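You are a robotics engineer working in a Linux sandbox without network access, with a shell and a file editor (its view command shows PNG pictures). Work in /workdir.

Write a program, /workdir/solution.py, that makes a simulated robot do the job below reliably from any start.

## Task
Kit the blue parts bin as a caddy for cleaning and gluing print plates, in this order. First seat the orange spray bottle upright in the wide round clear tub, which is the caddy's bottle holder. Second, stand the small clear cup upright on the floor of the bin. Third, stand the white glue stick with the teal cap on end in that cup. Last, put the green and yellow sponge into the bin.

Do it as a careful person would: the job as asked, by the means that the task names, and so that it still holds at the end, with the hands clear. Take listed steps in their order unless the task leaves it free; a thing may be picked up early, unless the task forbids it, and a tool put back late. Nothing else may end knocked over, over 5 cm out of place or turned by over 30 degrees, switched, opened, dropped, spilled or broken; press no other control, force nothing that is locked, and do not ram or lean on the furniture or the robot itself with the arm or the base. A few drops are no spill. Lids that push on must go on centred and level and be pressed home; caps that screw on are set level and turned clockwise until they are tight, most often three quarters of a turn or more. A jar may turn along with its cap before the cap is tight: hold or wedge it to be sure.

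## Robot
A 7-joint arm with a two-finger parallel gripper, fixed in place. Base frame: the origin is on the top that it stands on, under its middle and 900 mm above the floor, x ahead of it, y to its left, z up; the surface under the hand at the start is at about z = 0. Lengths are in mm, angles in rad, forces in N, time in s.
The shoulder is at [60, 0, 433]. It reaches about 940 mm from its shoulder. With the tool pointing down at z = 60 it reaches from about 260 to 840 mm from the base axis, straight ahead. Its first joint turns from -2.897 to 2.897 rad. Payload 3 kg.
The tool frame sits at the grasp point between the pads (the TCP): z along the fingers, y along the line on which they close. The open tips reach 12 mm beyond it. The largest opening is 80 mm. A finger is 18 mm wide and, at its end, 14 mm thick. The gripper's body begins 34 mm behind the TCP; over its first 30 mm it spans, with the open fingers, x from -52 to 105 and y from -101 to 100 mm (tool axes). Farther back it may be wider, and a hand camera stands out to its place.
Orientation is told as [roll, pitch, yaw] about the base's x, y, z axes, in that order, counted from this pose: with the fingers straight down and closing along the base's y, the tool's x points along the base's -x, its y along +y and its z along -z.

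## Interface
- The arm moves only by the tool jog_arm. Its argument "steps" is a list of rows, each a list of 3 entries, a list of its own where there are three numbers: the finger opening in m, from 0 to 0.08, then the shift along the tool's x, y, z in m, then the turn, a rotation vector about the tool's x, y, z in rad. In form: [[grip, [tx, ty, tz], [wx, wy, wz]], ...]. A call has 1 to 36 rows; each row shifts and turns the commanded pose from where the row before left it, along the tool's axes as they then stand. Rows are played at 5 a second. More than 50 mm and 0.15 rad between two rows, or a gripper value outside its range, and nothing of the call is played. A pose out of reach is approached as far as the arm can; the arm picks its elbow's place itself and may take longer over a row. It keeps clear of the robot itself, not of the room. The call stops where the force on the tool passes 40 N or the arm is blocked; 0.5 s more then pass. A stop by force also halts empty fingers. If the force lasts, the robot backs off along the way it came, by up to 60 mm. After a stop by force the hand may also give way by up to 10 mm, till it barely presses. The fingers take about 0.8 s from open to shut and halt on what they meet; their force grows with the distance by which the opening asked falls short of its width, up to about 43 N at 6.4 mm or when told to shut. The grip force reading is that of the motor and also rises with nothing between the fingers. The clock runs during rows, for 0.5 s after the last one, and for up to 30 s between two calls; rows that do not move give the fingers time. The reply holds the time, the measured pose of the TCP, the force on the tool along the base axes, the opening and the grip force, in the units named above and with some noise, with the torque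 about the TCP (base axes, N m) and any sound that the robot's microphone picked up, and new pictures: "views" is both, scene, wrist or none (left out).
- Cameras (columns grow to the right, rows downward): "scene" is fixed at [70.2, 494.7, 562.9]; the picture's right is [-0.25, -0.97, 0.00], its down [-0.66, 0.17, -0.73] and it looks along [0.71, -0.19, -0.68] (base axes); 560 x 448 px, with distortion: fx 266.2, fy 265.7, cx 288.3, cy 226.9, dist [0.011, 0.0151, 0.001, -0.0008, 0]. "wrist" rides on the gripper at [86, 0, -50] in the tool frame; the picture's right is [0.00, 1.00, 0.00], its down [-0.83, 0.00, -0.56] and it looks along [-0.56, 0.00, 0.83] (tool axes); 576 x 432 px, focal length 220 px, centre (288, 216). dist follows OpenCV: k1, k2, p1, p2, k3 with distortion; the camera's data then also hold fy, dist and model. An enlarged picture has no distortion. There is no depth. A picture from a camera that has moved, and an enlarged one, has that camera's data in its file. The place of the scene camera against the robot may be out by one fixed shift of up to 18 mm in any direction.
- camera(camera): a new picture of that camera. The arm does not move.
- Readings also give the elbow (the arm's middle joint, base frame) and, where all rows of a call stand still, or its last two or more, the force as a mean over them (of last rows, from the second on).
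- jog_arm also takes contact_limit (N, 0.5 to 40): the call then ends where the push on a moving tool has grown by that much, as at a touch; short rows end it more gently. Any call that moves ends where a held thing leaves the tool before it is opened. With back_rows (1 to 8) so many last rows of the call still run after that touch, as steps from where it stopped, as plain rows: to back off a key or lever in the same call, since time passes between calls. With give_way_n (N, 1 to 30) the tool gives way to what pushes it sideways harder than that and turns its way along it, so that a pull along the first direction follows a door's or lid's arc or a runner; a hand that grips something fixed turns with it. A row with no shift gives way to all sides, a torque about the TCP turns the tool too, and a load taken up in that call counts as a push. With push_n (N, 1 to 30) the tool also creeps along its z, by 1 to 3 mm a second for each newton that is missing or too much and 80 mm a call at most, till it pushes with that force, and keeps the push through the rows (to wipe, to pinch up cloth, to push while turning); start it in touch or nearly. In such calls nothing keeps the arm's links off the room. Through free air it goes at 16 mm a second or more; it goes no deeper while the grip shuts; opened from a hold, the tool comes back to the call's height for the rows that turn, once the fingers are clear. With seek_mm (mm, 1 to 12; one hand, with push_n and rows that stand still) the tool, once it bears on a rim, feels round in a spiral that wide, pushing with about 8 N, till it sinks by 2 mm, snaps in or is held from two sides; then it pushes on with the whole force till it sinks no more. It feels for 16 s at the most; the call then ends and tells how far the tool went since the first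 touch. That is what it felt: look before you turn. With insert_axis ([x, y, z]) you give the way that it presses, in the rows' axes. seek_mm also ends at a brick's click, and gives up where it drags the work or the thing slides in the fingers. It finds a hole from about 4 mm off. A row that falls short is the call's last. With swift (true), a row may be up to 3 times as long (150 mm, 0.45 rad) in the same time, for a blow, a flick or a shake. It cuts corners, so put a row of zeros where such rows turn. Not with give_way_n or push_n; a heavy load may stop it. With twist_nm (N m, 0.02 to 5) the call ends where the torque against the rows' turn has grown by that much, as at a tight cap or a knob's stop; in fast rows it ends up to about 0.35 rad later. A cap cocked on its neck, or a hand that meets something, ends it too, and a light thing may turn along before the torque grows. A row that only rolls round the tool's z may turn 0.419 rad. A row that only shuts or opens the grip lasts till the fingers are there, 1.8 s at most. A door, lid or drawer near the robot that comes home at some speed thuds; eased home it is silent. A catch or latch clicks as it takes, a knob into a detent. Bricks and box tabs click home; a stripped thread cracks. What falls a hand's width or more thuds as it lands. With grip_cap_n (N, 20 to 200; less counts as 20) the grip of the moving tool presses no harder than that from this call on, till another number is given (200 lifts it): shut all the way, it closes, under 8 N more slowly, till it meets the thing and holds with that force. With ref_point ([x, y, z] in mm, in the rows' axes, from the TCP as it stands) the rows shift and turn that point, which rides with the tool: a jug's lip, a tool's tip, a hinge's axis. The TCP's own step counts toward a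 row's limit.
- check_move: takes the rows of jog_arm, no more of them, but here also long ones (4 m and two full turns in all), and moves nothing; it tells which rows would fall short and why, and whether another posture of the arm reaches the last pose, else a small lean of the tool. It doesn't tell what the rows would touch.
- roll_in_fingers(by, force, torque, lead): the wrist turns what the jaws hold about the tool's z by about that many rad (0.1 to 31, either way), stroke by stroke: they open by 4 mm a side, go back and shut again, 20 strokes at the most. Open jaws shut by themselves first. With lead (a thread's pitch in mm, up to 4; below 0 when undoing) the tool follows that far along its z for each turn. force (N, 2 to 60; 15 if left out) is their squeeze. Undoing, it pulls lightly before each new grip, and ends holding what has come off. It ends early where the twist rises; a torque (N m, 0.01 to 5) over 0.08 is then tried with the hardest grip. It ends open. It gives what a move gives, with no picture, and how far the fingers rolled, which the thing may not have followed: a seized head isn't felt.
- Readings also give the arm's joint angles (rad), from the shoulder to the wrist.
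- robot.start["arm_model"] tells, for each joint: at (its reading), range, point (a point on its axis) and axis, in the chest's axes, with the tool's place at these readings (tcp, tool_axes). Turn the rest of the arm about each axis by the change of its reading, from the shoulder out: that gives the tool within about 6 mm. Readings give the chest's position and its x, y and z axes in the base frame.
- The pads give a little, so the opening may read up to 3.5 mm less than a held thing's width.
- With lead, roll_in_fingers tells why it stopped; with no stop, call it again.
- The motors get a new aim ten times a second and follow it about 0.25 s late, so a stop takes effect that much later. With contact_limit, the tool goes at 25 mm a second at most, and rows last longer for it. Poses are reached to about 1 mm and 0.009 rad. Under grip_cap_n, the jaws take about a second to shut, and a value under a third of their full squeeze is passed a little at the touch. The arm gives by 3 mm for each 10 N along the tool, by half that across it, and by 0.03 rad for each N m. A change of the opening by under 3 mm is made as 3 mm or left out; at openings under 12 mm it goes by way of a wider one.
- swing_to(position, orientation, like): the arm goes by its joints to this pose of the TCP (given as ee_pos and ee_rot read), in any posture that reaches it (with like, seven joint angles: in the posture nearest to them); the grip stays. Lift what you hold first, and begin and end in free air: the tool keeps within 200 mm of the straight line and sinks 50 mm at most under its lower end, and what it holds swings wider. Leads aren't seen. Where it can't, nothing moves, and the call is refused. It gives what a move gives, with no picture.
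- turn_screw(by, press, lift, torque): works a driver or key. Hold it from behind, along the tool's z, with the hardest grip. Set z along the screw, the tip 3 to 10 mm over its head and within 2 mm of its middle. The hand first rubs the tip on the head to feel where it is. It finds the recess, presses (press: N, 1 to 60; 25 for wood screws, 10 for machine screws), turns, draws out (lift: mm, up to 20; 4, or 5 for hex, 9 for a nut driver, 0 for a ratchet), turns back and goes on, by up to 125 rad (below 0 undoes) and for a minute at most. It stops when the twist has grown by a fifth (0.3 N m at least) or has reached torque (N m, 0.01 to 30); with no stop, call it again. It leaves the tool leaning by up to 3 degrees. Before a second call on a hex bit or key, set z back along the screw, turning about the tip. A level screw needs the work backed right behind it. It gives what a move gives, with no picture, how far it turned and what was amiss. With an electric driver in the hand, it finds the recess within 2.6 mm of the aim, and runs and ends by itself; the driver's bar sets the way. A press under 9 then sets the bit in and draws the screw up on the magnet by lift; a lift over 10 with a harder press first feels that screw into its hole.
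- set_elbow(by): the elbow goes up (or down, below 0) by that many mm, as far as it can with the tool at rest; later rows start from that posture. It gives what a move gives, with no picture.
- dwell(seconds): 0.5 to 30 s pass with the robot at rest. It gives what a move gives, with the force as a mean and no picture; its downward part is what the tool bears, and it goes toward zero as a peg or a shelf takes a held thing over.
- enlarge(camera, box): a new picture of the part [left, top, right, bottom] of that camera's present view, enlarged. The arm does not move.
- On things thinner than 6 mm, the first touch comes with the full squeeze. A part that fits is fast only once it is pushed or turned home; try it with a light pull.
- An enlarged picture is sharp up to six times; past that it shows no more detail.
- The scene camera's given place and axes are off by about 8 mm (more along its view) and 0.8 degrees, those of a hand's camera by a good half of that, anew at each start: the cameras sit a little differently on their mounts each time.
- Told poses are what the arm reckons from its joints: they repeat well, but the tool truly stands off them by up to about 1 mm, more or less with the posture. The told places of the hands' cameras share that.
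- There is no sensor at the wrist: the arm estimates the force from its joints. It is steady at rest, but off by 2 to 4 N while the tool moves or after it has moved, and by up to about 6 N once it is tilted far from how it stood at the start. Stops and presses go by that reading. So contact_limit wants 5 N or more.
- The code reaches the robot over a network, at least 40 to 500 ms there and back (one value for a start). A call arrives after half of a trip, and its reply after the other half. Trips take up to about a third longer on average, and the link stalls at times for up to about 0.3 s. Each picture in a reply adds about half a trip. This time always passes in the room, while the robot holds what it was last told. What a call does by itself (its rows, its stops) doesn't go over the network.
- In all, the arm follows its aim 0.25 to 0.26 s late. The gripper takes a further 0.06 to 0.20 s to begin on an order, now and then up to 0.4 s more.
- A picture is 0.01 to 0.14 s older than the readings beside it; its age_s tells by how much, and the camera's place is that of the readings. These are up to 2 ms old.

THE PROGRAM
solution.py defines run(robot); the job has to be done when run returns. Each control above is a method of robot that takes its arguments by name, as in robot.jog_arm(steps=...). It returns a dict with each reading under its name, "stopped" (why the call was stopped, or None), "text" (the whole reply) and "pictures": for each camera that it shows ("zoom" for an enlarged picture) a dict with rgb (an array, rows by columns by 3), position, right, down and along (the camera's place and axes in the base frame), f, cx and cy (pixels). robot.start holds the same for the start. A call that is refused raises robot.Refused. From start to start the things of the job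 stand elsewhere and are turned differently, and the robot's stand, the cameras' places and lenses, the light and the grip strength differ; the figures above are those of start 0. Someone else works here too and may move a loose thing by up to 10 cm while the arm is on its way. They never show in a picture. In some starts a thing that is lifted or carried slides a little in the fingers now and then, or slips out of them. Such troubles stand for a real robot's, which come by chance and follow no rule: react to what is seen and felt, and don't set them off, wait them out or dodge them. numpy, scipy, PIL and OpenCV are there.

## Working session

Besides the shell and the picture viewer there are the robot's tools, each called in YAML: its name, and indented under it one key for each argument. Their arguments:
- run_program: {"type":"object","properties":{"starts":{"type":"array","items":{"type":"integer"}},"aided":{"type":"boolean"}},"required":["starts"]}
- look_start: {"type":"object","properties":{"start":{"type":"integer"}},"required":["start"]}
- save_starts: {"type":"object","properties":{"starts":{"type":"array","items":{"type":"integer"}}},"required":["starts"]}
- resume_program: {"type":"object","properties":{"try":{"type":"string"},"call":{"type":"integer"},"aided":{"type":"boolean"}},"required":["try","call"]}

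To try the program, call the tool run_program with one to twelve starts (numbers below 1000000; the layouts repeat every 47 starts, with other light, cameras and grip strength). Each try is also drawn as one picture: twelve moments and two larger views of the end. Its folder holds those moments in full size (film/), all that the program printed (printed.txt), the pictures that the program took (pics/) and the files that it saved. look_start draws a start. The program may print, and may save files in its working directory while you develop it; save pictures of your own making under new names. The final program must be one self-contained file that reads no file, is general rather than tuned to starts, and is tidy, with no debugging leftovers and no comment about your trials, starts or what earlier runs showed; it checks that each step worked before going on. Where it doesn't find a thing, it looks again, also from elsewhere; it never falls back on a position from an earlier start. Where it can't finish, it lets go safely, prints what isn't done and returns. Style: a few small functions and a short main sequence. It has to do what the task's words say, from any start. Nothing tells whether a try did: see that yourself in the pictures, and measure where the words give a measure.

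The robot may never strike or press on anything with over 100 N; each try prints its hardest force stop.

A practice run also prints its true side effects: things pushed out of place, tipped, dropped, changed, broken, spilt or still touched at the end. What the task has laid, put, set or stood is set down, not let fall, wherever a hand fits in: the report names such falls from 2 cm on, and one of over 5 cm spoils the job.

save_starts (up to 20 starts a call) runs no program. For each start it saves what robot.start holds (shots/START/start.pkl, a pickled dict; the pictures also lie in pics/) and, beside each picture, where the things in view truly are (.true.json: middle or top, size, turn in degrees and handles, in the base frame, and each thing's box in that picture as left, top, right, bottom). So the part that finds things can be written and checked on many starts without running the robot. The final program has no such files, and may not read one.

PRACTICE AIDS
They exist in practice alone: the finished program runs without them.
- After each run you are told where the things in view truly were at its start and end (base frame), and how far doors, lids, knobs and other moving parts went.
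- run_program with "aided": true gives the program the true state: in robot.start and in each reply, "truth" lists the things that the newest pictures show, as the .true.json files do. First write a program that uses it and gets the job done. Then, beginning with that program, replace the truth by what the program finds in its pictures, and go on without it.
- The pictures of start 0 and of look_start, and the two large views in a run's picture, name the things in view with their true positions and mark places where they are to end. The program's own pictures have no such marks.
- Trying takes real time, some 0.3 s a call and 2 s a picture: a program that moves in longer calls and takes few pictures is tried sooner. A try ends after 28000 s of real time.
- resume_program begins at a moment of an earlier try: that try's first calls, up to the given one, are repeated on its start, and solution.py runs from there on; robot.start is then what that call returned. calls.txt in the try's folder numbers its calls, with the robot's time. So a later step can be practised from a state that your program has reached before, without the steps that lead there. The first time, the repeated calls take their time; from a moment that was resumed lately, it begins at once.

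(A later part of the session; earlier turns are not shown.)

View /tmp/vc.png

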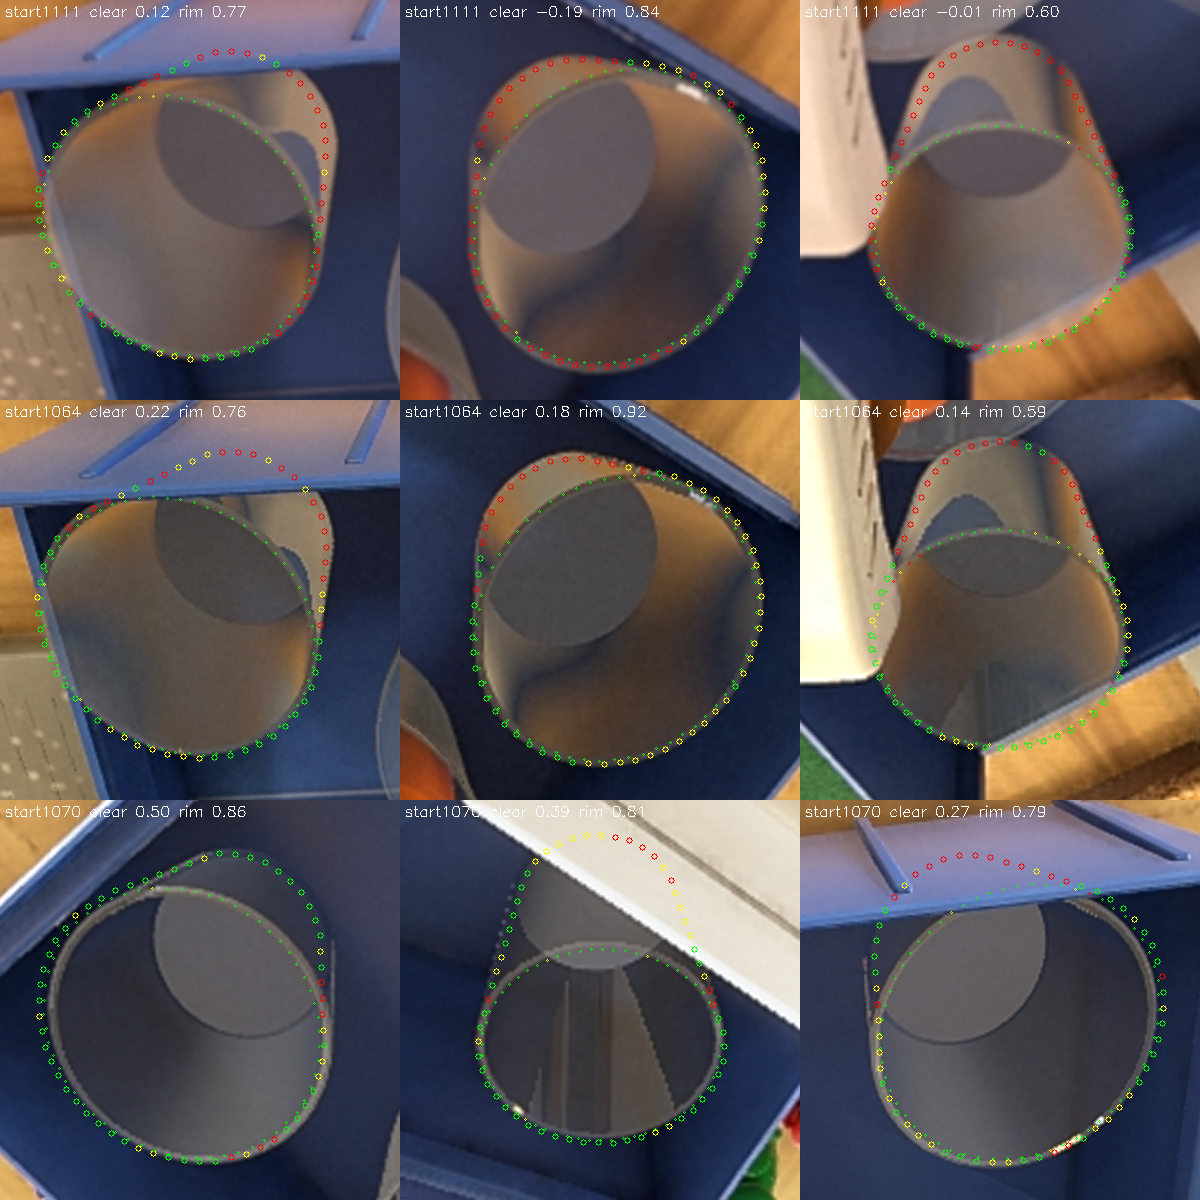

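```bash
cd /workdir && ls && ls dev && cat dev/p3_see.py && tail -3 /tmp/tr2.log; ls tp | wc -l
```

```text
__pycache__
arr.py
build.sh
cal.py
col.py
dev
dev_ctx2
dev_ctx3
dev_ctx4
dev_ctx5
dev_ctx6
dev_ctx7
dev_ctx8
dump.py
ed.py
ev_cup.py
feas.py
final.py
ld.py
lg.sh
light.npy
m.png
meas.py
mins.sh
mont.py
o1.txt
o2.txt
offplan.py
pics
replay.py
rp
runs
sh.sh
shots
slides.py
solution.py
start0
sv.py
t1.py
t10.py
t11.py
t12.py
t13.py
t14.py
t15.py
t16.py
t17.py
t18.py
t19.py
t2.py
t20.py
t21.py
t22.py
t23.py
t24.py
t25.py
t26.py
t27.py
t28.py
t29.py
t3.py
t30.py
t31.py
t32.py
t33.py
t34.py
t4.py
t5.py
t6.py
t7.py
t8.py
t9.py
tp
triples.py
v
v.png
vis_cup.py
x.sh
base.py
e1.py
e2.py
e3.py
e4.py
kin.py
p0_log.py
p1_geom.py
p2_plan.py
p3_fit.py
p3_see.py
p3_truth.py
p4_job.py
x_hook.py
x_lie.py
x_lieb.py
x_once.py
x_slip.py
x_wedge.py
def carve(views, places):
    """Where the bench is bare, and how high whatever else stands on it can be, given what was seen past it."""
    grid = block(*(corner + CELL * np.arange(count) for corner, count in zip(CORNER, CELLS)), (0,))
    levels = np.arange(0, 80, 10)
    free = np.zeros((len(levels), *CELLS), bool)
    for view in views:
        speckle = cv2.cornerMinEigenVal(view.maps["red"].copy(), 7)     # tells cork from the grain of wood
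        bare = view.maps["bare"] * view.maps["shown"] * (speckle < 0.019 ** 2)
        for cells, level in zip(free, levels):
            pixels, depth = view.project(grid.reshape(*CELLS, 3) + (0, 0, level))
            cells |= (cv2.remap(bare, pixels, None, cv2.INTER_LINEAR) > 0.99) & (depth[..., 0] < 620)
    loose = [(thing, place) for thing, place in places.items() if thing is not TUB]
    known = cv2.dilate(stamp(np.zeros(CELLS, np.float32), loose, 1), disc(12)) > 0
    heights = cv2.morphologyEx(np.float32(10 * (~free).cumprod(0).sum(0) * ~known), cv2.MORPH_OPEN, disc(6))
    bench = cv2.morphologyEx(np.uint8(free[0]), cv2.MORPH_CLOSE, disc(130))
    return bench & (heights == 0), heights * bench


class Eyes:
    """What the hand's camera has shown: the places of the things, the bare bench and the clutter on it."""

    SURE, PLAIN = 0.3, 0.45     # scores from which a fit is believed, and no better one is looked for

    def __init__(self, arm):
        self.arm = arm
        self.first = arm.robot.start["pictures"]["wrist"]
        self.cast = colour_cast(self.first)
        self.mount = pose()
        self.camera = np.linalg.inv(arm.tool) @ self.view(self.first).told
        self.places = {}
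        self.snags = []         # where the fingers have met something unseen
        self.tried = []         # the tool's poses in earlier grasps, so that a second attempt differs
        self.bare = self.clutter = None

    def view(self, picture):
        fingers = moved(self.arm.tool, finger_points(self.arm.reading["width"]))
        return View(picture, fingers, self.cast, self.mount)

    def look(self):
        return self.view(self.arm.robot.camera(camera="wrist")["pictures"]["wrist"])

    def zoom(self, points):
        """An enlarged view that takes in the points, as far as the camera sees them."""
        local = moved(np.linalg.inv(self.arm.tool @ self.camera), points)
        centre = np.array([self.first["cx"], self.first["cy"]])
        pixels = local[:, :2] / local[:, 2:].clip(min=20) * self.first["f"] + centre
        low = (pixels.min(0) - 15).clip(0, 2 * centre - 100)
        box = np.r_[low, (pixels.max(0) + 15).clip(low + 100, 2 * centre)].astype(int).tolist()
        return self.view(self.arm.robot.enlarge(camera="wrist", box=box)["pictures"]["zoom"])

    def circle(self, centre, height):
        """Stop at three stations round a point, with the camera on another side each time."""
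        for turn in (-75, 45, 165)[::1 if self.arm.joints[6] > -0.8 else -1]:
            station = pose(*centre[:2], height, bearing(centre) + turn) @ pose(-40) @ DOWN
            self.arm.travel(station, height)
            yield

    def sweep(self, heading, radius, height):
        centre = moved(pose(*SHOULDER, heading), (radius, 0, 0))
        return [self.look() for _ in self.circle(centre, height)]

    def find_bin(self, views):
        """Its y is taken to lead away from the robot. False if the views do not show it."""
        fits = search(views, BIN, BIN.rests, pose(450), (750, 750))
        fits += [refine(views, BIN, self.places[BIN], WIDE)] if self.places else []
        place = max(fits, key=lambda fit: fit[1])[0]
        self.places[BIN] = place @ pose(yaw=180 * (within(place, pose(*SHOULDER))[1] > 0))
        log("bin", fmt(self.places[BIN]), fit_score(views, BIN, place[None], 25).round(2))
        return fit_score(views, BIN, place[None], 25)[0] > 0.2

    def scan(self, height):
        """Views along the free strip of bench that runs from the robot past the bin's side."""
        heading = bearing(SHOULDER + self.places[BIN][:3, 1])
        end = 130 - within(self.places[BIN], pose(*SHOULDER))[1]
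        return [view for reach in (0.62 * end, end) for view in self.sweep(heading, reach, height)]

    def search_bench(self, views, thing, rests):
        return search(views, thing, rests, self.places[BIN] @ pose(200 * near_side(self.places), -220), (270, 520))

    def survey(self):
        """Find the bin, then look over the bench before and beside it, away from the wall behind."""
        scene = self.arm.robot.start["pictures"]["scene"]
        if not (self.find_bin([self.view(self.first), View(scene, [], colour_cast(scene), pose())])
                or self.find_bin(self.sweep(bearing(self.arm.tool[:3, 3]), 310, 400))):
            raise Stuck("the bin is not to be seen")
        views = self.sweep(bearing(self.places[BIN][:3, 3]), 380, 390)
        self.find_bin(views)
        views += self.sweep(bearing(self.places[BIN][:3, 3]), radius(self.places[BIN]) - 60, 330) + self.scan(350)
        self.mount = calibrate(views, 0.8 * self.places[BIN][:2, 3])
        keep("mount", self.mount)
        for view in views:
            view.mount = self.mount
        self.find_bin(views)
        for thing in (BOTTLE, CUP, GLUE, SPONGE):
            self.places[thing], score = self.search_bench(views, thing, thing.rests[:1 + (thing is SPONGE)])[0]
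            report("survey", thing, self.places[thing], score)
            if self.trust(thing, self.places[thing], score) < 1:
                self.find(thing)
        self.places[TUB] = search(views, TUB, [pose(z=FLOOR)], self.places[BIN], (20, 60))[0][0]
        self.find(TUB)
        self.bare, self.clutter = carve(views, self.places)
        keep("maps", self.bare, self.clutter, dict(self.places))

    def trust(self, thing, place, score):
        """1 or more if the fit convinces; out on the bench, where much can pass for a clear thing, that takes more."""
        return score / (self.PLAIN if thing.clear and not over_bin(self.places, thing.middle(place)) else self.SURE)

    def confirm(self, thing):
        """From where the hand is: whether the thing is still at its place, which is made more exact."""
        expected = self.places[thing]
        views = [self.zoom(moved(expected, thing.corners))]
        place, _ = refine(views, thing, expected, (5, 2.5, 1.2))
        score = fit_score(views, thing, place[None], 2.5)[0]        # from so near, white parts may hide the rest
        report("confirm", thing, place, score)
        if score < self.SURE or apart(place, expected) > 8:
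            return False
        self.places[thing] = place
        return True

    def study(self, thing, expected):
        """Look from three sides at where the thing is expected, or at the bin if in there; gives place and score."""
        inside = over_bin(self.places, thing.middle(expected))
        centre = self.places[BIN][:3, 3] if inside else thing.middle(expected) * (1, 1, 0)
        region = moved(self.places[BIN], BIN.corners) if inside else centre + block((-90, 90), (-90, 90), (0, 100))
        region = np.vstack([region, moved(expected, thing.corners)])
        views = [self.zoom(region) for _ in self.circle(centre, HOVER + 20)]
        for other, place in self.places.items():
            if other is not thing and inside and over_bin(self.places, other.middle(place)):
                place, score = refine(views, other, place, WIDE if other is BIN else CLOSE)
                report("study", other, place, score)
                if score > self.SURE:
                    self.places[other] = place
        place, score = refine(views, thing, expected)
        report("study", thing, place, score)
        if score < self.PLAIN:
            rests = [raised(rest, FLOOR * inside) for rest in thing.rests]
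            fits = search(views, thing, rests, pose(*centre), (130, 130))
            for start, tilting in [(fits[0][0], False)] + [(fit[0], True) for fit in fits[:3] if thing.grips]:
                fit = refine(views, thing, start, WIDE[1:] if tilting else CLOSE[1:], tilting)
                report("tilted" if tilting else "near by", thing, *fit)
                if fit[1] > score + 0.04 + 0.06 * tilting:
                    place, score = fit
        return place, score

    def sightings(self, thing):
        """Fits where the thing should be, and then over the whole bench, each time from elsewhere."""
        yield self.study(thing, self.places[thing])
        for height in (380, 320):
            views = self.sweep(bearing(self.places[BIN][:3, 3]), 380, height) + self.scan(height)
            for place, _ in self.search_bench(views, thing, thing.rests)[:2]:
                yield self.study(thing, place)

    def find(self, thing):
        """Look until a fit convinces; failing that, go by the best one if it comes near."""
        best = 0.75
        for place, score in self.sightings(thing):
            if self.trust(thing, place, score) > best:
                best, self.places[thing] = self.trust(thing, place, score), place
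            if best >= 1:
                break
        if best == 0.75:
            raise Stuck(f"the {thing.name} is not to be found")

    def sag(self, thing, place):
        """How far below `place` the held thing seems to hang, and how clearly it shows."""
        depths = np.arange(-10, 42, 1.5)
        trials = np.array([pose(x, y, -depth) @ place for depth in depths for x, y, _ in ring(0, 2, count=4)])
        scores = fit_score([self.look()], thing, trials, 4).reshape(len(depths), -1).max(1)
        report("sag", thing, raised(place, -depths[scores.argmax()]), scores.max(), depths[scores.argmax()])
        return depths[scores.argmax()], scores.max()

    def note_snag(self):
        tip = self.arm.opening / 2 + 7
        self.snags += list(moved(self.arm.tool, block((0,), (-tip, tip), (12,))))

    def free_spots(self, thing):
        """Up to three bare places with room round them, on the robot's side of the bin, easy to reach."""
        others = [(other, place) for other, place in self.places.items() if other is not thing]
        room = CELL * cv2.distanceTransform(stamp(self.bare, others, 0), cv2.DIST_L2, 5)
        spots = CORNER + CELL * np.argwhere(room > 48)
        sides = (spots - self.places[BIN][:2, 3]) @ self.places[BIN][:2, 0] * near_side(self.places)
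        merits = (3 * room[room > 48].clip(max=90) - abs(np.hypot(*(spots - SHOULDER[:2]).T) - 560)
                  - 0.3 * np.hypot(*(spots - self.places[thing][:2, 3]).T) - 1e4 * (sides < 100))
        chosen = []
        for spot in spots[np.argsort(-merits)[:(merits > -1e3).sum()]]:
            if len(chosen) < 3 and all(np.hypot(*(spot - other)) > 70 for other in chosen):
                chosen.append(spot)
        log("   spots", [within(self.places[BIN], pose(*spot))[:2].round().tolist() for spot in chosen])
        return chosen


046_start1037 6
046_start1038 5
047_start1039 5
55
```

```bash
cd /workdir && cat dev/p3_fit.py
```

```text
# ---------------------------------------------------------------- seeing

# log(red / green), log(blue / green); the last two only keep other things out of the rest
COLOURS = {"wood": (0.36, -0.69), "orange": (0.76, -1.25), "blue": (-0.38, 0.54), "white": (0.07, -0.14),
           "teal": (-0.58, -0.14), "green": (-0.33, -0.54), "yellow": (0.14, -0.9),
           "scarlet": (1.4, 0.0), "bright green": (-1.15, -0.8)}
CLOSE, WIDE = (8, 3, 1.2), (30, 14, 8, 3, 1.2)      # how far a fit reaches for edges, round by round
COMPASS = np.float32(ring(0, 1, count=32)[:, :2].T)


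def chromaticity(rgb):
    logs = np.log(cv2.GaussianBlur(np.float32(rgb), (0, 0), 0.6) + 4)
    return logs, logs[..., [0, 2]] - logs[..., 1:2]


def colour_cast(picture):
    """How far the bench's wood lies off its usual colour under this light and camera."""
    offsets = chromaticity(picture["rgb"])[1].reshape(-1, 2) - COLOURS["wood"]
    return np.median(np.vstack([offsets[(abs(offsets) < (0.15, 0.3)).all(1)], (0, 0)]), axis=0)


class View:
    """A picture of the hand's camera, as one map for each colour; `fingers` are corners of what blocks it."""

    def __init__(self, picture, fingers, cast, mount):
        self.told = np.eye(4)
        self.told[:3] = np.c_[picture["right"], picture["down"], picture["along"], picture["position"]]
        self.mount = mount
        self.focus, self.centre = picture["f"], np.float32([picture["cx"] - 0.5, picture["cy"] - 0.5])
        logs, chroma = chromaticity(picture["rgb"])
        red, green, blue = logs.transpose(2, 0, 1)
        offsets = np.float32([chroma - cast - colour for colour in COLOURS.values()])
        likeness = np.exp(-np.linalg.norm(offsets, axis=-1) / 0.04) + 1e-20
        self.maps = dict(zip(COLOURS, likeness / likeness.sum(0)))
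        self.maps["green"] *= (green - 2.4).clip(0, 1)
        self.maps["teal"] += self.maps["green"]                     # light off the bench turns teal to green
        self.maps["white"] += self.maps["wood"] * (offsets[0, ..., 1] / 0.2 - 0.15).clip(0, 1)      # and white to tan
        self.maps["white"] *= ((green - 4.0) / 0.5).clip(0, 1)
        self.maps["bare"] = np.float32((np.linalg.norm(offsets[0] / (0.11, 0.26), axis=-1) < 1) & (red > 3.8))
        self.maps["red"] = red
        self.maps["cool"] = (blue - red + 1).clip(0, 1)             # blue that mirrors the bench turns grey
        self.maps["clear"] = -abs(red - 4.1) - abs(blue - red)      # clear plastic dulls what is behind it
        self.maps["shown"] = np.pad(np.ones_like(green)[2:-2, 2:-2], 2)
        for corners in fingers:
            cv2.fillConvexPoly(self.maps["shown"], cv2.convexHull(np.int32(self.project(corners)[0])), 0)

    def project(self, points):
        """Pixels and depths of points; those behind the camera land outside the picture."""
        local = np.float32(moved(np.linalg.inv(self.told @ self.mount), points))
        depth = local[..., 2:].clip(min=5)
        return np.float32(local[..., :2] / depth * self.focus + self.centre + 1e4 * (depth == 5)), depth

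    def read(self, name, pixels):
        return map_coordinates(self.maps[name], [pixels[..., 1], pixels[..., 0]], order=1, mode="nearest")

    def border(self, colour, inside, outside):
        """From -1 to 1: how well a patch of that colour ends, or a rim runs, between each pair of pixels."""
        if colour == "rim":
            across = np.multiply.outer(np.linspace(-0.5, 0.5, 5), outside - inside)
            over, along = (abs(np.diff(self.read("red", (inside + outside) / 2 + way), axis=0)).sum(0)
                           for way in (across, across[..., ::-1] * (1, -1)))
            return 1.3 * (over - along) / (over + along + 0.06)
        within, beyond = (self.read("cool" if colour == "blue" else colour, side) for side in (inside, outside))
        if colour == "clear":
            return np.tanh((within - beyond) / 0.1) * np.exp(-((within - beyond) / 1.3) ** 2)
        if colour == "white":
            contrast = sum(abs(self.read(name, inside) - self.read(name, outside)) for name in ("red", "cool"))
            return within * np.tanh(contrast / 0.3)
        return within - beyond


def silhouettes(pixels, count):
    """Points, outward normals and spacing along the convex outline of each set of pixels."""
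    corners = np.take_along_axis(pixels, (pixels @ COMPASS).argmax(1)[..., None], 1)
    sides = np.roll(corners, -1, 1) - corners
    lengths = np.linalg.norm(sides, axis=2)
    ends = lengths.cumsum(1)
    at = (np.arange(count) + 0.5) / count * ends[:, -1:]
    side = np.arange(len(pixels))[:, None], (at[..., None] > ends[:, None]).sum(2)
    along = unit(sides[side])
    points = corners[side] + along * (at - ends[side] + lengths[side])[..., None]
    return points, along[..., ::-1] * (1, -1), ends[:, -1:] / count


def fit_score(views, thing, poses, reach, count=60):
    """For each pose, the share of the thing's visible outlines along which its colours end, give or take `reach`."""
    found, expected = np.zeros(len(poses)), np.zeros(len(poses))
    for view in views:
        shapes = [(colour, *view.project(corners @ poses[:, :3, :3].transpose(0, 2, 1) + poses[:, None, :3, 3]))
                  for colour, corners in thing.parts if colour]
        solids = [shape for shape in shapes if shape[0] not in ("clear", "rim")]
        for colour, pixels, depth in shapes:
            scale = view.focus / depth.mean(1)
            points, normals, spacing = silhouettes(pixels, count)
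            offsets = np.array([0.35, 1])[:, None, None, None] * normals * (reach * scale[..., None] + 0.5)
            step = view.border(colour, points - offsets, points + offsets)
            weight = spacing / scale * view.read("shown", points)
            for other_colour, other, other_depth in (shape for shape in solids if shape[1] is not pixels):
                depth_inside = ((other @ COMPASS).max(1, keepdims=True) - points @ COMPASS).min(2) / scale
                hides = (other_colour == colour) | (other_depth.mean(1) < depth.mean(1))
                weight *= 1 - hides * (depth_inside / 2 + 0.5).clip(0, 1)
            found += (step.mean(0) * weight).sum(1)
            expected += weight.sum(1) + 0.05 * count * (spacing / scale)[:, 0] * (depth.min(1)[:, 0] > 5)
    return found / (expected + 1)


def refine(views, thing, place, reaches=CLOSE, tilting=False):
    """Climb to the best fit by sliding and turning the thing, or also tilting it; gives place and score."""
    lever = np.ptp(moved(place, thing.corners)[:, :2], axis=0).max() / 2 * np.pi / 180
    for reach in reaches:
        for stride in (reach / 2, reach / 5):
            strides = stride * block((0, -1, 1), (0, -1, 1), (0, -1, 1))
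            shifts = np.array([pose(x, y, yaw=turn / lever) for x, y, turn in strides]
                              + [pose(z=z, pitch=a / lever, roll=b / lever) for z, a, b in strides if tilting])
            for _ in range(8):
                middle = pose(*thing.middle(place))
                trials = middle @ shifts @ np.linalg.inv(middle) @ place
                scores = fit_score(views, thing, trials, reach)
                if scores.max() < scores[0] + 1e-4:
                    break
                place = trials[scores.argmax()]
    coloured = Thing(thing.name, [part for part in thing.parts if part[0] != "white"])
    score, in_colour = (fit_score(views, shape, place[None], 2.5)[0] for shape in (thing, coloured))
    return place, min(score, 6 * in_colour)     # white alone proves nothing


def cue(view, thing, points):
    """How much each point stands out from what is round it as the thing does: in colour or, if clear, by dullness."""
    pixels = view.project(points)[0]
    around = np.array([view.project(points + offset)[0] for offset in ring(0, 0.9 * thing.breadth, count=8)])
    if thing.clear:
        value = np.median([view.border("clear", pixels, other) for other in around], axis=0)
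    else:
        value = sum(view.read(colour, pixels) - np.median(view.read(colour, around), axis=0)
                    for colour in {part[0] for part in thing.parts} - {None, "white"})
    return (value - 0.2) * view.read("shown", pixels)


def likely_spots(views, thing, grid, height, reach):
    """Points round those of the grid above which the views hint most at the thing."""
    cues = np.mean([cue(view, thing, grid + (0, 0, height)) for view in views], axis=0)
    cues = cv2.GaussianBlur(cues, (0, 0), reach / 3, borderType=cv2.BORDER_CONSTANT)
    peaks = (cues == cv2.dilate(cues, np.ones((5, 5)))) & (cues >= cues.max() - 0.7 * abs(cues.max()))
    spots = grid[peaks][np.argsort(-cues[peaks])[:10]]
    return (spots[:, None] + 1.3 * reach * block((0, -1, 1), (0, -1, 1), (0,))).reshape(-1, 3)


def search(views, thing, rests, frame, spans):
    """Fits with their scores, best first, among the ways of resting within `spans` along the frame's x and y."""
    xs, ys = (np.arange(-span, span + 1, 5) for span in spans)
    grid = moved(frame, block(xs, ys, (0,))).reshape(len(xs), len(ys), 3)
    corners = thing.parts[0][1]
    reach = max(np.ptp(corners[:, 1]) / 9, 9)
    fits = []
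    for rest in rests:
        heart = moved(rest, corners).mean(0)
        spins = SPINS[:1] if thing.twins is SPINS and rest[2, 2] > 0.9 else SPINS
        everywhere = thing.clear and len(spins) == 1
        spots = grid[::2, ::2].reshape(-1, 3) if everywhere else likely_spots(views, thing, grid, heart[2], reach)
        poses = np.tile(spins @ pose(*-heart[:2]) @ rest, (len(spots), 1, 1))
        poses[:, :3, 3] += spots.repeat(len(spins), axis=0)
        scores = fit_score(views, thing, poses, reach, 20)
        for _ in range(4):
            best = poses[scores.argmax()]
            fits.append(refine(views, thing, best, (1.6 * reach, reach / 1.5, 3)))
            scores[alike(poses, best, 30, 30)] = -1
    fits.sort(key=lambda fit: -fit[1])
    log("      search", thing.name, [(f[0][:3, 3].round().tolist(), round(f[1], 2)) for f in fits[:4]])
    return fits


def calibrate(views, middle):
    """The camera's true seat on the hand: that with which all views agree on the bench's grain."""
    line_up = np.arange(-450, 450, 3)
    bench = block(middle[0] + line_up, middle[1] + line_up, (0,)).reshape(len(line_up), -1, 3)

    def plan_views(name, seat):
        for view in views:
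            view.mount = pose(*seat[:3], *seat[3:] / 6)
        return np.array([cv2.remap(view.maps[name], view.project(bench)[0], None, cv2.INTER_LINEAR) for view in views])

    def mismatch(seat):
        def smooth(image, mask, width):
            return cv2.GaussianBlur(image * mask, (0, 0), width) / (cv2.GaussianBlur(mask, (0, 0), width) + 1e-6)
        grain = masks * [smooth(image, mask, blur) - smooth(image, mask, 2 * blur)
                         for image, mask in zip(plan_views("red", seat), masks)]
        return (grain - grain.sum(0) / masks.sum(0).clip(min=1))[masks > 0]

    seat = np.zeros(6)
    for blur in (2.5, 1.2, 0.7):
        masks = np.float32([cv2.erode(bare, np.ones((7, 7))) > 0.99 for bare in plan_views("bare", seat)])
        masks *= masks.sum(0) > 1
        for _ in range(5):
            error = mismatch(seat)
            slopes = np.array([mismatch(seat + nudge) - mismatch(seat - nudge) for nudge in np.eye(6) / 2])
            weighted = slopes / (1 + (error / (3 * np.median(abs(error)))) ** 2)
            seat -= 1.4 * np.linalg.solve(weighted @ slopes.T + 1e-4 * np.eye(6), weighted @ error)
    log("mount", seat.round(2))
    return pose(*seat[:3], *seat[3:] / 6)
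```

```bash
cd /workdir && cat dev/p4_job.py
```

```text
# ---------------------------------------------------------------- where things are to go

EASY_RADIUS = 808   # from the shoulder's axis; farther out the hand cannot stand upright in the bin


def radius(place):
    return np.hypot(*(place[:2, 3] - SHOULDER[:2]))


def bearing(point):
    return np.degrees(np.arctan2(point[1] - SHOULDER[1], point[0] - SHOULDER[0]))


def within(frame, place):
    return (np.linalg.inv(frame) @ place)[:3, 3]


def over_bin(places, point):
    return (abs(within(places[BIN], pose(*point))[:2]) < (74, 116)).all()


def bin_is_far(places):
    return radius(places[BIN] @ pose(y=45)) > EASY_RADIUS


def near_side(places):
    """The sign of the bin's x on the side that faces the robot."""
    return np.sign(within(places[BIN], pose(*SHOULDER))[0])


def tub_in_front(places):
    return within(places[BIN], places[TUB])[1] < 0


def tub_shove(places):
    """How the tub has to slide so that the free end of the bin is within reach."""
    y = within(places[BIN], places[TUB])[1]
    return places[BIN][:3, 1] * (30 - y if bin_is_far(places) and y < 20 else 0)


def bottle_goals(places):
    """Across the bin if the hand is to work behind the bottle; else with the nozzle to the back."""
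    seat = pose(*tub_shove(places)) @ places[BIN] @ pose(*within(places[BIN], places[TUB])) @ pose(z=FLOOR)
    if bin_is_far(places):
        return np.array([seat @ pose(yaw=yaw) for yaw in (60, 75, 90, 105)])
    return np.array([seat @ pose(yaw=yaw * near_side(places)) @ pose(y=-5, yaw=flip)
                     for yaw in (15, 30) for flip in (0, 180)])


def cup_goals(places):
    """The corner of the bin's free end on the robot's side, which leaves room for the sponge."""
    return places[BIN] @ pose(31 * near_side(places), 69 if tub_in_front(places) else -73, FLOOR) @ SPINS


def glue_goals(places):
    return pose(*places[CUP][:2, 3], 2 * FLOOR) @ SPINS


def sponge_goals(places):
    """On end beside the cup, wherever it stays clear of the walls and of what is in the bin."""
    points = np.unique(skirts(places, but=SPONGE)[:, :2].round(1), axis=0)

    def gap(spot):
        hull = cv2.convexHull(np.float32(moved(spot, SPONGE.corners)[:, :2]))
        near = points[np.hypot(*(points - spot[:2, 3]).T) < 60]
        return min((-cv2.pointPolygonTest(hull, tuple(point), True) for point in near), default=60)

    spots = np.array([places[BIN] @ pose(-x * near_side(places), y, FLOOR) @ spin @ SPONGE.rests[0]
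                      for x in range(20, 45, 4) for spin in SPINS
                      for y in (range(27, 80, 8) if tub_in_front(places) else range(-82, -30, 8))])
    gaps = np.array([gap(spot) for spot in spots])
    return spots[gaps >= min(5, gaps.max() - 2)]


def stands_in(thing, holder, leeway, lean):
    """A test of whether the thing stands on the holder's floor, near enough to its axis and to upright."""
    def test(places):
        x, y, z = within(places[holder], places[thing])
        return np.hypot(x, y) < leeway and z < 15 and places[thing][2, 2] > np.cos(np.radians(lean))
    return test


def in_bin(thing, places):
    return over_bin(places, thing.middle(places[thing]))


@dataclass
class Step:
    """One part of the job; `heights` are those over the floor at which the thing may be let go."""
    words: str
    thing: Thing
    goals: object
    heights: range
    done: object


TOUCHING = range(-3, 1)
STEPS = [
    Step("seat the spray bottle in the tub", BOTTLE, bottle_goals, TOUCHING, stands_in(BOTTLE, TUB, 25, 10)),
    Step("stand the cup in the bin", CUP, cup_goals, range(-3, 19),
         lambda places: in_bin(CUP, places) and stands_in(CUP, BIN, 110, 10)(places)),
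    Step("stand the glue stick in the cup", GLUE, glue_goals, range(7, 11),     # the fingers open above the rim
         stands_in(GLUE, CUP, 24, 28)),
    Step("put the sponge into the bin", SPONGE, sponge_goals, range(-3, 18), lambda places: in_bin(SPONGE, places))]


# ---------------------------------------------------------------- choosing grasps

@dataclass
class Plan:
    """One pick and place: the grip, its grasp before and after closing, the twin that it takes, and its goal."""
    grip: Grip
    grasp: np.ndarray
    held: np.ndarray
    twin: np.ndarray
    goal: np.ndarray = None
    final: bool = True


def make_plan(step, eyes):
    """Straight to a goal if one grasp serves both ends well, else to a free spot on the bench; or None."""
    thing, room = step.thing, Room(eyes, step.thing)
    starts, goals = eyes.places[thing] @ thing.twins, step.goals(eyes.places)
    options = [(grip, *pair) for grip in thing.grips for pair in zip(grip.grasps, grip.settled or grip.grasps)]
    tipping = 4 if eyes.places[thing][2, 2] > 0.9 else np.inf
    here = np.array([room.risk(starts @ grasp, grip.opening) + (tipping if grip.settled else 0)
                     for grip, grasp, _ in options])
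    there = np.array([room.risk(raised(goals @ held, step.heights[-1]), grip.parting) for grip, _, held in options])
    take, leave = here.min(1, keepdims=True), there.min(1, keepdims=True)
    risks, final = take + there, True
    log("plan", thing.name, "take", take.min().round(1), "leave", leave.min().round(1), "direct", risks.min().round(1), risks.min(1).argmin())
    spots = eyes.free_spots(thing) if risks.min() > take.min() + leave.min() + 2 else []
    if spots:
        present = max(thing.rests, key=lambda rest: rest[2, :3] @ eyes.places[thing][2, :3])
        ways = [thing.rests[0]] + [present] * (present is not thing.rests[0])
        rests = np.array([pose(*spot) @ spin @ way for spot in spots for spin in SPINS for way in ways])
        between = np.array([room.risk(rests @ held, grip.opening) for grip, _, held in options])
        staged = take + between + (between + leave).min(0).clip(max=leave.min() + 12) + 1
        log("  staged", staged.min().round(1), staged.min(1).argmin(), take[staged.min(1).argmin()].round(1))
        if staged.min() < risks.min():
            risks, goals, final = staged, rests, False
    if risks.min() == np.inf:
        return None
    best = risks.min(1).argmin()
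    grip, grasp, held = options[best]
    turn = abs(posture(starts @ grasp)[2][:, 2:] - posture(goals @ held)[2][:, 2])
    twin, goal = divmod((here[best][:, None] + risks[best] + 0.06 * turn).argmin(), len(goals))
    return Plan(grip, grasp, held, thing.twins[twin], goals[goal], final)


# ---------------------------------------------------------------- the job

def let_go(arm, opening):
    arm.fingers(opening)
    arm.move(stand_off(arm.tool), 8)


def lower_load(arm, most):
    """Lower whatever is held, straight down, till it touches."""
    if arm.holding:
        arm.move(raised(arm.tool, -most), 3, contact_limit=8)


def pick(arm, eyes, thing, plan):
    """Close on the thing, looking again on the way down; False if it has moved or was missed."""
    def grasp():
        return eyes.places[thing] @ plan.twin @ plan.grasp

    eyes.tried.append(grasp())
    arm.opening = plan.grip.opening
    if not (arm.travel(raised(stand_off(grasp()), 50)) and eyes.confirm(thing)
            and arm.move(stand_off(grasp())) and eyes.confirm(thing) and arm.move(stand_off(grasp()))):
        return False
    if arm.move(grasp(), 10, contact_limit=9):
        arm.fingers(plan.grip.closed, plan.grip)
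        log("GRIP", thing.name, arm.reading["width"], arm.reading["finger_force"])
        if arm.holding:
            return True
    else:
        eyes.note_snag()
    let_go(arm, plan.grip.opening)
    return False


def lift(arm, eyes, thing, plan):
    """Lift the gripped thing off the bench; False if it slides far in the fingers or out of them."""
    place = arm.tool @ np.linalg.inv(plan.twin @ plan.held)
    before, _ = eyes.sag(thing, place)
    if not (arm.move(raised(arm.tool, thing.gap), 8) and arm.holding):
        return False
    after, score = eyes.sag(thing, raised(place, thing.gap))
    lever = np.hypot(*(moved(place, thing.parts[0][1]).mean(0) - arm.tool[:3, 3])[:2])
    return after - before < 10 + lever / 4 or score < Eyes.SURE     # held off its middle, it also hangs aslant


def set_down(arm, room, thing, plan, goal, heights=TOUCHING):
    """Carry the thing to the goal and lower it till it touches, or to the least height with room for the hand."""
    tool = goal @ plan.held
    gaps = clearance(np.array([raised(tool, height) for height in heights]), plan.grip.parting, room.points)
    short = heights[np.argmax(gaps >= min(1.5, gaps.max()))]
    log("set down", thing.name, fmt(tool), "short by", short, "room", gaps[[0, -1]].round(1))
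    load = moved(np.linalg.inv(plan.held), cloud(thing.corners))
    if not (arm.carry(tool, load, thing.gap, room.relief)
            and arm.move(raised(tool, thing.gap + short), 10, contact_limit=14)):
        return False
    arm.move(raised(tool, short), 3, contact_limit=8)
    return arm.holding


def shove_tub(arm, eyes, shove):
    """Slide the tub along the bin's floor with the bottle that is held in it."""
    start = raised(arm.tool, 5)
    arm.follow([start, pose(*(shove + 9 * unit(shove))) @ start, pose(*shove) @ start], 5)
    arm.move(raised(arm.tool, -8), 4, contact_limit=8)
    eyes.places[TUB] = pose(*shove) @ eyes.places[TUB]


def deliver(arm, eyes, step, plan):
    """Take the gripped thing to the plan's goal, or else back to where it came from, and let go."""
    thing, room = step.thing, Room(eyes, step.thing)
    left = eyes.places[thing] @ plan.twin
    shove = tub_shove(eyes.places) * (thing is BOTTLE and plan.final)
    blocked = False
    if not lift(arm, eyes, thing, plan):
        log("SLID", thing.name)
        lower_load(arm, thing.gap)
    elif set_down(arm, room, thing, plan, pose(*-shove) @ plan.goal, step.heights if plan.final else TOUCHING):
        left = plan.goal
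        if shove.any():
            shove_tub(arm, eyes, shove)
    else:
        blocked = arm.holding
        log("BLOCKED" if blocked else "LOST", thing.name)
        if blocked:
            eyes.note_snag()
        if not (blocked and set_down(arm, room, thing, plan, left)):
            left = thing.settled(arm.tool @ np.linalg.inv(plan.held))
            lower_load(arm, arm.tool[2, 3])
    let_go(arm, plan.grip.parting)
    eyes.places[thing] = left @ np.linalg.inv(plan.twin)
    if blocked:
        eyes.find(TUB)      # looks the whole bin over again


def carry_out(arm, eyes, step):
    thing = step.thing
    for _ in range(9):
        if step.done(eyes.places):
            return
        plan = make_plan(step, eyes)
        if plan: log("  grasp", fmt(plan.grasp), "goal in bin", fmt(np.linalg.inv(eyes.places[BIN]) @ plan.goal), plan.final)
        if plan and pick(arm, eyes, thing, plan):
            deliver(arm, eyes, step, plan)
        eyes.find(thing)
    if not step.done(eyes.places):
        raise Stuck(f"the {thing.name} " + ("did not get to its place" if plan else "is out of the hand's reach"))


def draw_bin_nearer(arm, eyes):
    """Slide a far bin a little toward the robot by its side wall."""
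    grip = BIN.grips[0]
    for _ in range(3):
        risks = Room(eyes, BIN).risk(eyes.places[BIN] @ np.array(grip.grasps), grip.opening)
        grasp = grip.grasps[risks.argmin()]
        if pick(arm, eyes, BIN, Plan(grip, grasp, grasp, pose())):
            break
        eyes.find(TUB)
    else:
        raise Stuck("the bin is out of reach and cannot be drawn nearer")
    slide = pose(*(eyes.places[BIN][:3, :3] @ [6 * near_side(eyes.places), -45, 0]))
    arm.move(slide @ arm.tool, 4)
    let_go(arm, grip.parting)
    for thing in (BIN, TUB):
        eyes.places[thing] = slide @ eyes.places[thing]
    eyes.find(TUB)


def run(robot):
    robot = Spy(robot)
    arm = Arm(robot)
    eyes = Eyes(arm)
    finished = []
    try:
        eyes.survey()
        if bin_is_far(eyes.places):
            draw_bin_nearer(arm, eyes)
        for step in STEPS:
            carry_out(arm, eyes, step)
            finished.append(step)
        for t, p in eyes.places.items(): log("END", t.name, fmt(np.linalg.inv(eyes.places[BIN]) @ p))
    except (Stuck, robot.Refused) as why:
        if arm.grip:
            lower_load(arm, arm.tool[2, 3])
            let_go(arm, arm.grip.parting)
        print("Stopped:", why)
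    finally: pickle.dump(SHOTS, open("shots.pkl", "wb"))
    for step in STEPS:
        if step not in finished or not step.done(eyes.places):
            print("Not done:", step.words)
```

```bash
cd /workdir && cat ev_cup.py; echo -----; cat triples.py; echo -----; cat replay.py; ls tp; nproc; ps aux | grep -c triples
```

```text
import sys
from triples import *
os.chdir('/tmp/w'); M['log']=lambda *a:None
def lean(p): return np.degrees(np.arccos(min(p[2,2],1)))
def bin_at(views,d):
    b=d['places']['bin']; pl={BIN:b}
    starts=[b]+([b@pose(6*near_side(pl),-45)] if bin_is_far(pl) else [])
    return max((refine(views,BIN,s,WIDE) for s in starts),key=lambda f:f[1])
for run in sys.argv[1:]:
    d=pickle.load(open(f'/workdir/tp/{run}.pkl','rb')); far=bin_is_far({BIN:d['places']['bin']})
    k=3 if far else 2
    if len(d['triples'])<=k: continue
    views=[view_of(f,d['cast'],d['mount'],8) for f in d['triples'][k]]
    b,bs=bin_at(views,d); pl={BIN:b,TUB:b@pose(y=30 if far else -50)}
    e=cup_goals(pl)[0]; p,s=refine(views,CUP,e)
    out=f"{run} {'far' if far else '   '} bin {bs:.2f} exp {s:.2f} {within(e,p)[:2].round()}"
    fits=search(views,CUP,[raised(r,FLOOR) for r in CUP.rests],pose(*b[:3,3]),(130,130))
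    q,t=refine(views,CUP,fits[0][0],CLOSE[1:]); out+=f" near {t:.2f} d{apart(p,q):.0f} l{lean(q):.0f} |"
    for fit in fits[:3]:
        q,t=refine(views,CUP,fit[0],WIDE[1:],True); out+=f" {t-s:+.2f} d{np.linalg.norm(CUP.middle(p)-CUP.middle(q)):.0f} l{lean(q):.0f} z{q[2,3]:.0f};"
    print(out,flush=True)
-----
"""triples.py RUN...: survey from saved pictures, then keep the bin triples with the bin's place (tp/RUN.pkl)"""
import sys, os, pickle
from replay import *
globals().update({k:v for k,v in M.items() if not k.startswith('__') and k not in('load','log')})
def view_of(f,cast,mount,width=44):
    j=load(f); return View(j,moved(tool_of(j),finger_points(width)),cast,mount)
def prep(run):
    f=Fake(run); arm=Arm(f); f.arm=arm; eyes=Eyes(arm); M['log']=lambda *a:None; M['SHOTS'].clear()
    try: eyes.survey()
    except End as e: print(run,'survey diverged',e)
    files=sorted(glob.glob(f'/workdir/runs/{run}/pics/*.json')); js=[json.load(open(x)) for x in files]
    hi=[('zoom' in x and abs(j['position'][2]-350)<4 and abs(j['along'][2]+0.826)<0.02) for x,j in zip(files,js)]
    triples=[]; i=0
    while i<len(files)-2:
        if all(hi[i:i+3]):
            c=np.mean([j['position'][:2] for j in js[i:i+3]],0)
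            if np.hypot(*(c-eyes.places[BIN][:2,3]))<95: triples.append(files[i:i+3])
            i+=3
        else: i+=1
    os.makedirs('/workdir/tp',exist_ok=True)
    pickle.dump(dict(mount=eyes.mount,cast=eyes.cast,places={t.name:p for t,p in eyes.places.items()},triples=triples),open(f'/workdir/tp/{run}.pkl','wb'))
    print(run,len(triples),flush=True)
if __name__=='__main__':
    os.makedirs('/tmp/w',exist_ok=True); os.chdir('/tmp/w')
    for run in sys.argv[1:]: prep(run)
-----
"""replay.py OUTDIR RUN...: feed a past try's pictures to the dev build with an ideal arm; logs to OUTDIR/RUN.txt"""
import sys, os, glob, json, pickle, numpy as np, cv2
os.environ['OMP_NUM_THREADS']='1'; cv2.setNumThreads(1)
src=''.join(open(f'/workdir/dev/{n}.py').read() for n in ('p1_geom','p0_log','p2_plan','p3_fit','p3_see','p4_job'))
M={'__name__':'sol'}; import types; mod=types.ModuleType('sol'); sys.modules['sol']=mod; exec(compile(src,'sol','exec'),mod.__dict__); M=mod.__dict__
from scipy.spatial.transform import Rotation
CAM=np.eye(4); a=np.array([-0.563,0,0.8264]); CAM[:3]=np.c_[[0,1,0],np.cross(a,[0,1,0]),a,[85.2,0,-50]]
def load(f):
    j=json.load(open(f)); j['rgb']=cv2.imread(f[:-5]+'.png')[...,::-1].copy(); return j
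def tool_of(j):
    t=np.eye(4); t[:3]=np.c_[j['right'],j['down'],j['along'],j['position']]; t=t@np.linalg.inv(CAM)
    t[:3,:3]=Rotation.from_matrix(t[:3,:3]).as_matrix(); return t
class End(Exception): pass
class Fake:
    class Refused(Exception): pass
    def __init__(s, run):
        d=f'/workdir/runs/{run}/pics/'
        s.files=[f for f in sorted(glob.glob(d+'*.json')) if not os.path.basename(f).startswith('000')]
        w=load(d+'000_wrist.json'); s.tool=tool_of(w); s.width=80; s.ff=0; s.arm=None
        s.start=dict(s.read(),pictures=dict(wrist=w,scene=load(d+'000_scene.json')))
    def read(s):
        R=s.tool[:3,:3]@np.linalg.inv(M['DOWN'][:3,:3])
        q=[0,0,0,0,0,0,float(M['posture'](s.tool[None])[2][0,2])]
        return {'ee_pos':s.tool[:3,3].tolist(),'ee_rot':Rotation.from_matrix(R).as_euler('xyz').tolist(),'width':s.width,'finger_force':s.ff,'joint angles':q,'stopped':None,'text':'','time':0,'force':[0,0,0]}
    def jog_arm(s, steps, **k):
        for g,t,w in steps:
            T=np.eye(4); T[:3,:3]=Rotation.from_rotvec(w).as_matrix(); T[:3,3]=np.array(t)*1000; s.tool=s.tool@T
        grip=s.arm.grip
        s.width,s.ff=(np.mean(grip.widths)*0.8 if grip.closed else np.mean(grip.widths),20) if grip else (g*1000,0)
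        return s.read()
    def set_elbow(s, by): return s.read()
    def pic(s, kind):
        if not s.files: raise End('out of pictures')
        f=s.files.pop(0); n=os.path.basename(f)[:-5]
        if kind not in n: raise End('wanted '+kind+' got '+n)
        j=load(f); t=tool_of(j); s.name=n
        d=np.linalg.norm(t[:3,3]-s.tool[:3,3]); M['log']('pic',n,f'{d:.0f}')
        s.tool=t; s.arm.reading=s.read()
        return {'pictures':{kind:j}}
    def camera(s, camera): return s.pic('wrist')
    def enlarge(s, camera, box): return s.pic('zoom')
def go(run,out):
    os.makedirs(out,exist_ok=True); os.chdir(out)
    if os.path.exists('log.txt'): os.remove('log.txt')
    f=Fake(run); init=M['Arm'].__init__
    def hook(self,robot): init(self,robot); f.arm=self
    M['Arm'].__init__=hook; M['SHOTS'].clear(); M['Spy']=lambda r:r
    cases=[]; study=M['Eyes'].study
    def spy(self,thing,expected):
        before={t.name:p.copy() for t,p in self.places.items()}; files=list(f.files[:3])
        r=study(self,thing,expected)
        cases.append(dict(thing=thing.name,expected=expected.copy(),places=before,files=files,mount=self.mount,cast=self.cast,width=f.width,result=r)); return r
    M['Eyes'].study=spy
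    try: M['run'](f); M['log']('LEFT',len(f.files))
    except End as e: M['log']('DIVERGED',e)
    M['Arm'].__init__=init; M['Eyes'].study=study
    os.rename('log.txt',f'../{run}.txt'); pickle.dump(cases,open(f'../{run}.pkl','wb'))
if __name__=='__main__':
    for run in sys.argv[2:]: go(run,f'/workdir/{sys.argv[1]}/w{os.getpid()}')
044_start1019.pkl
044_start1020.pkl
044_start1021.pkl
044_start1022.pkl
044_start1058.pkl
044_start1062.pkl
045_start1023.pkl
045_start1024.pkl
045_start1025.pkl
045_start1026.pkl
045_start1027.pkl
045_start1028.pkl
045_start1029.pkl
045_start1030.pkl
046_start1031.pkl
046_start1032.pkl
046_start1033.pkl
046_start1034.pkl
046_start1035.pkl
046_start1036.pkl
046_start1037.pkl
046_start1038.pkl
047_start1039.pkl
047_start1040.pkl
047_start1041.pkl
047_start1042.pkl
047_start1043.pkl
047_start1044.pkl
047_start1045.pkl
047_start1046.pkl
048_start1047.pkl
048_start1048.pkl
048_start1049.pkl
048_start1050.pkl
048_start1051.pkl
048_start1052.pkl
048_start1053.pkl
048_start1054.pkl
049_start1055.pkl
049_start1056.pkl
049_start1057.pkl
049_start1059.pkl
049_start1060.pkl
049_start1061.pkl
049_start1063.pkl
049_start1064.pkl
049_start1065.pkl
057_start1066.pkl
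057_start1067.pkl
057_start1068.pkl
057_start1069.pkl
057_start1070.pkl
057_start1071.pkl
057_start1072.pkl
057_start1111.pkl
2
1
```

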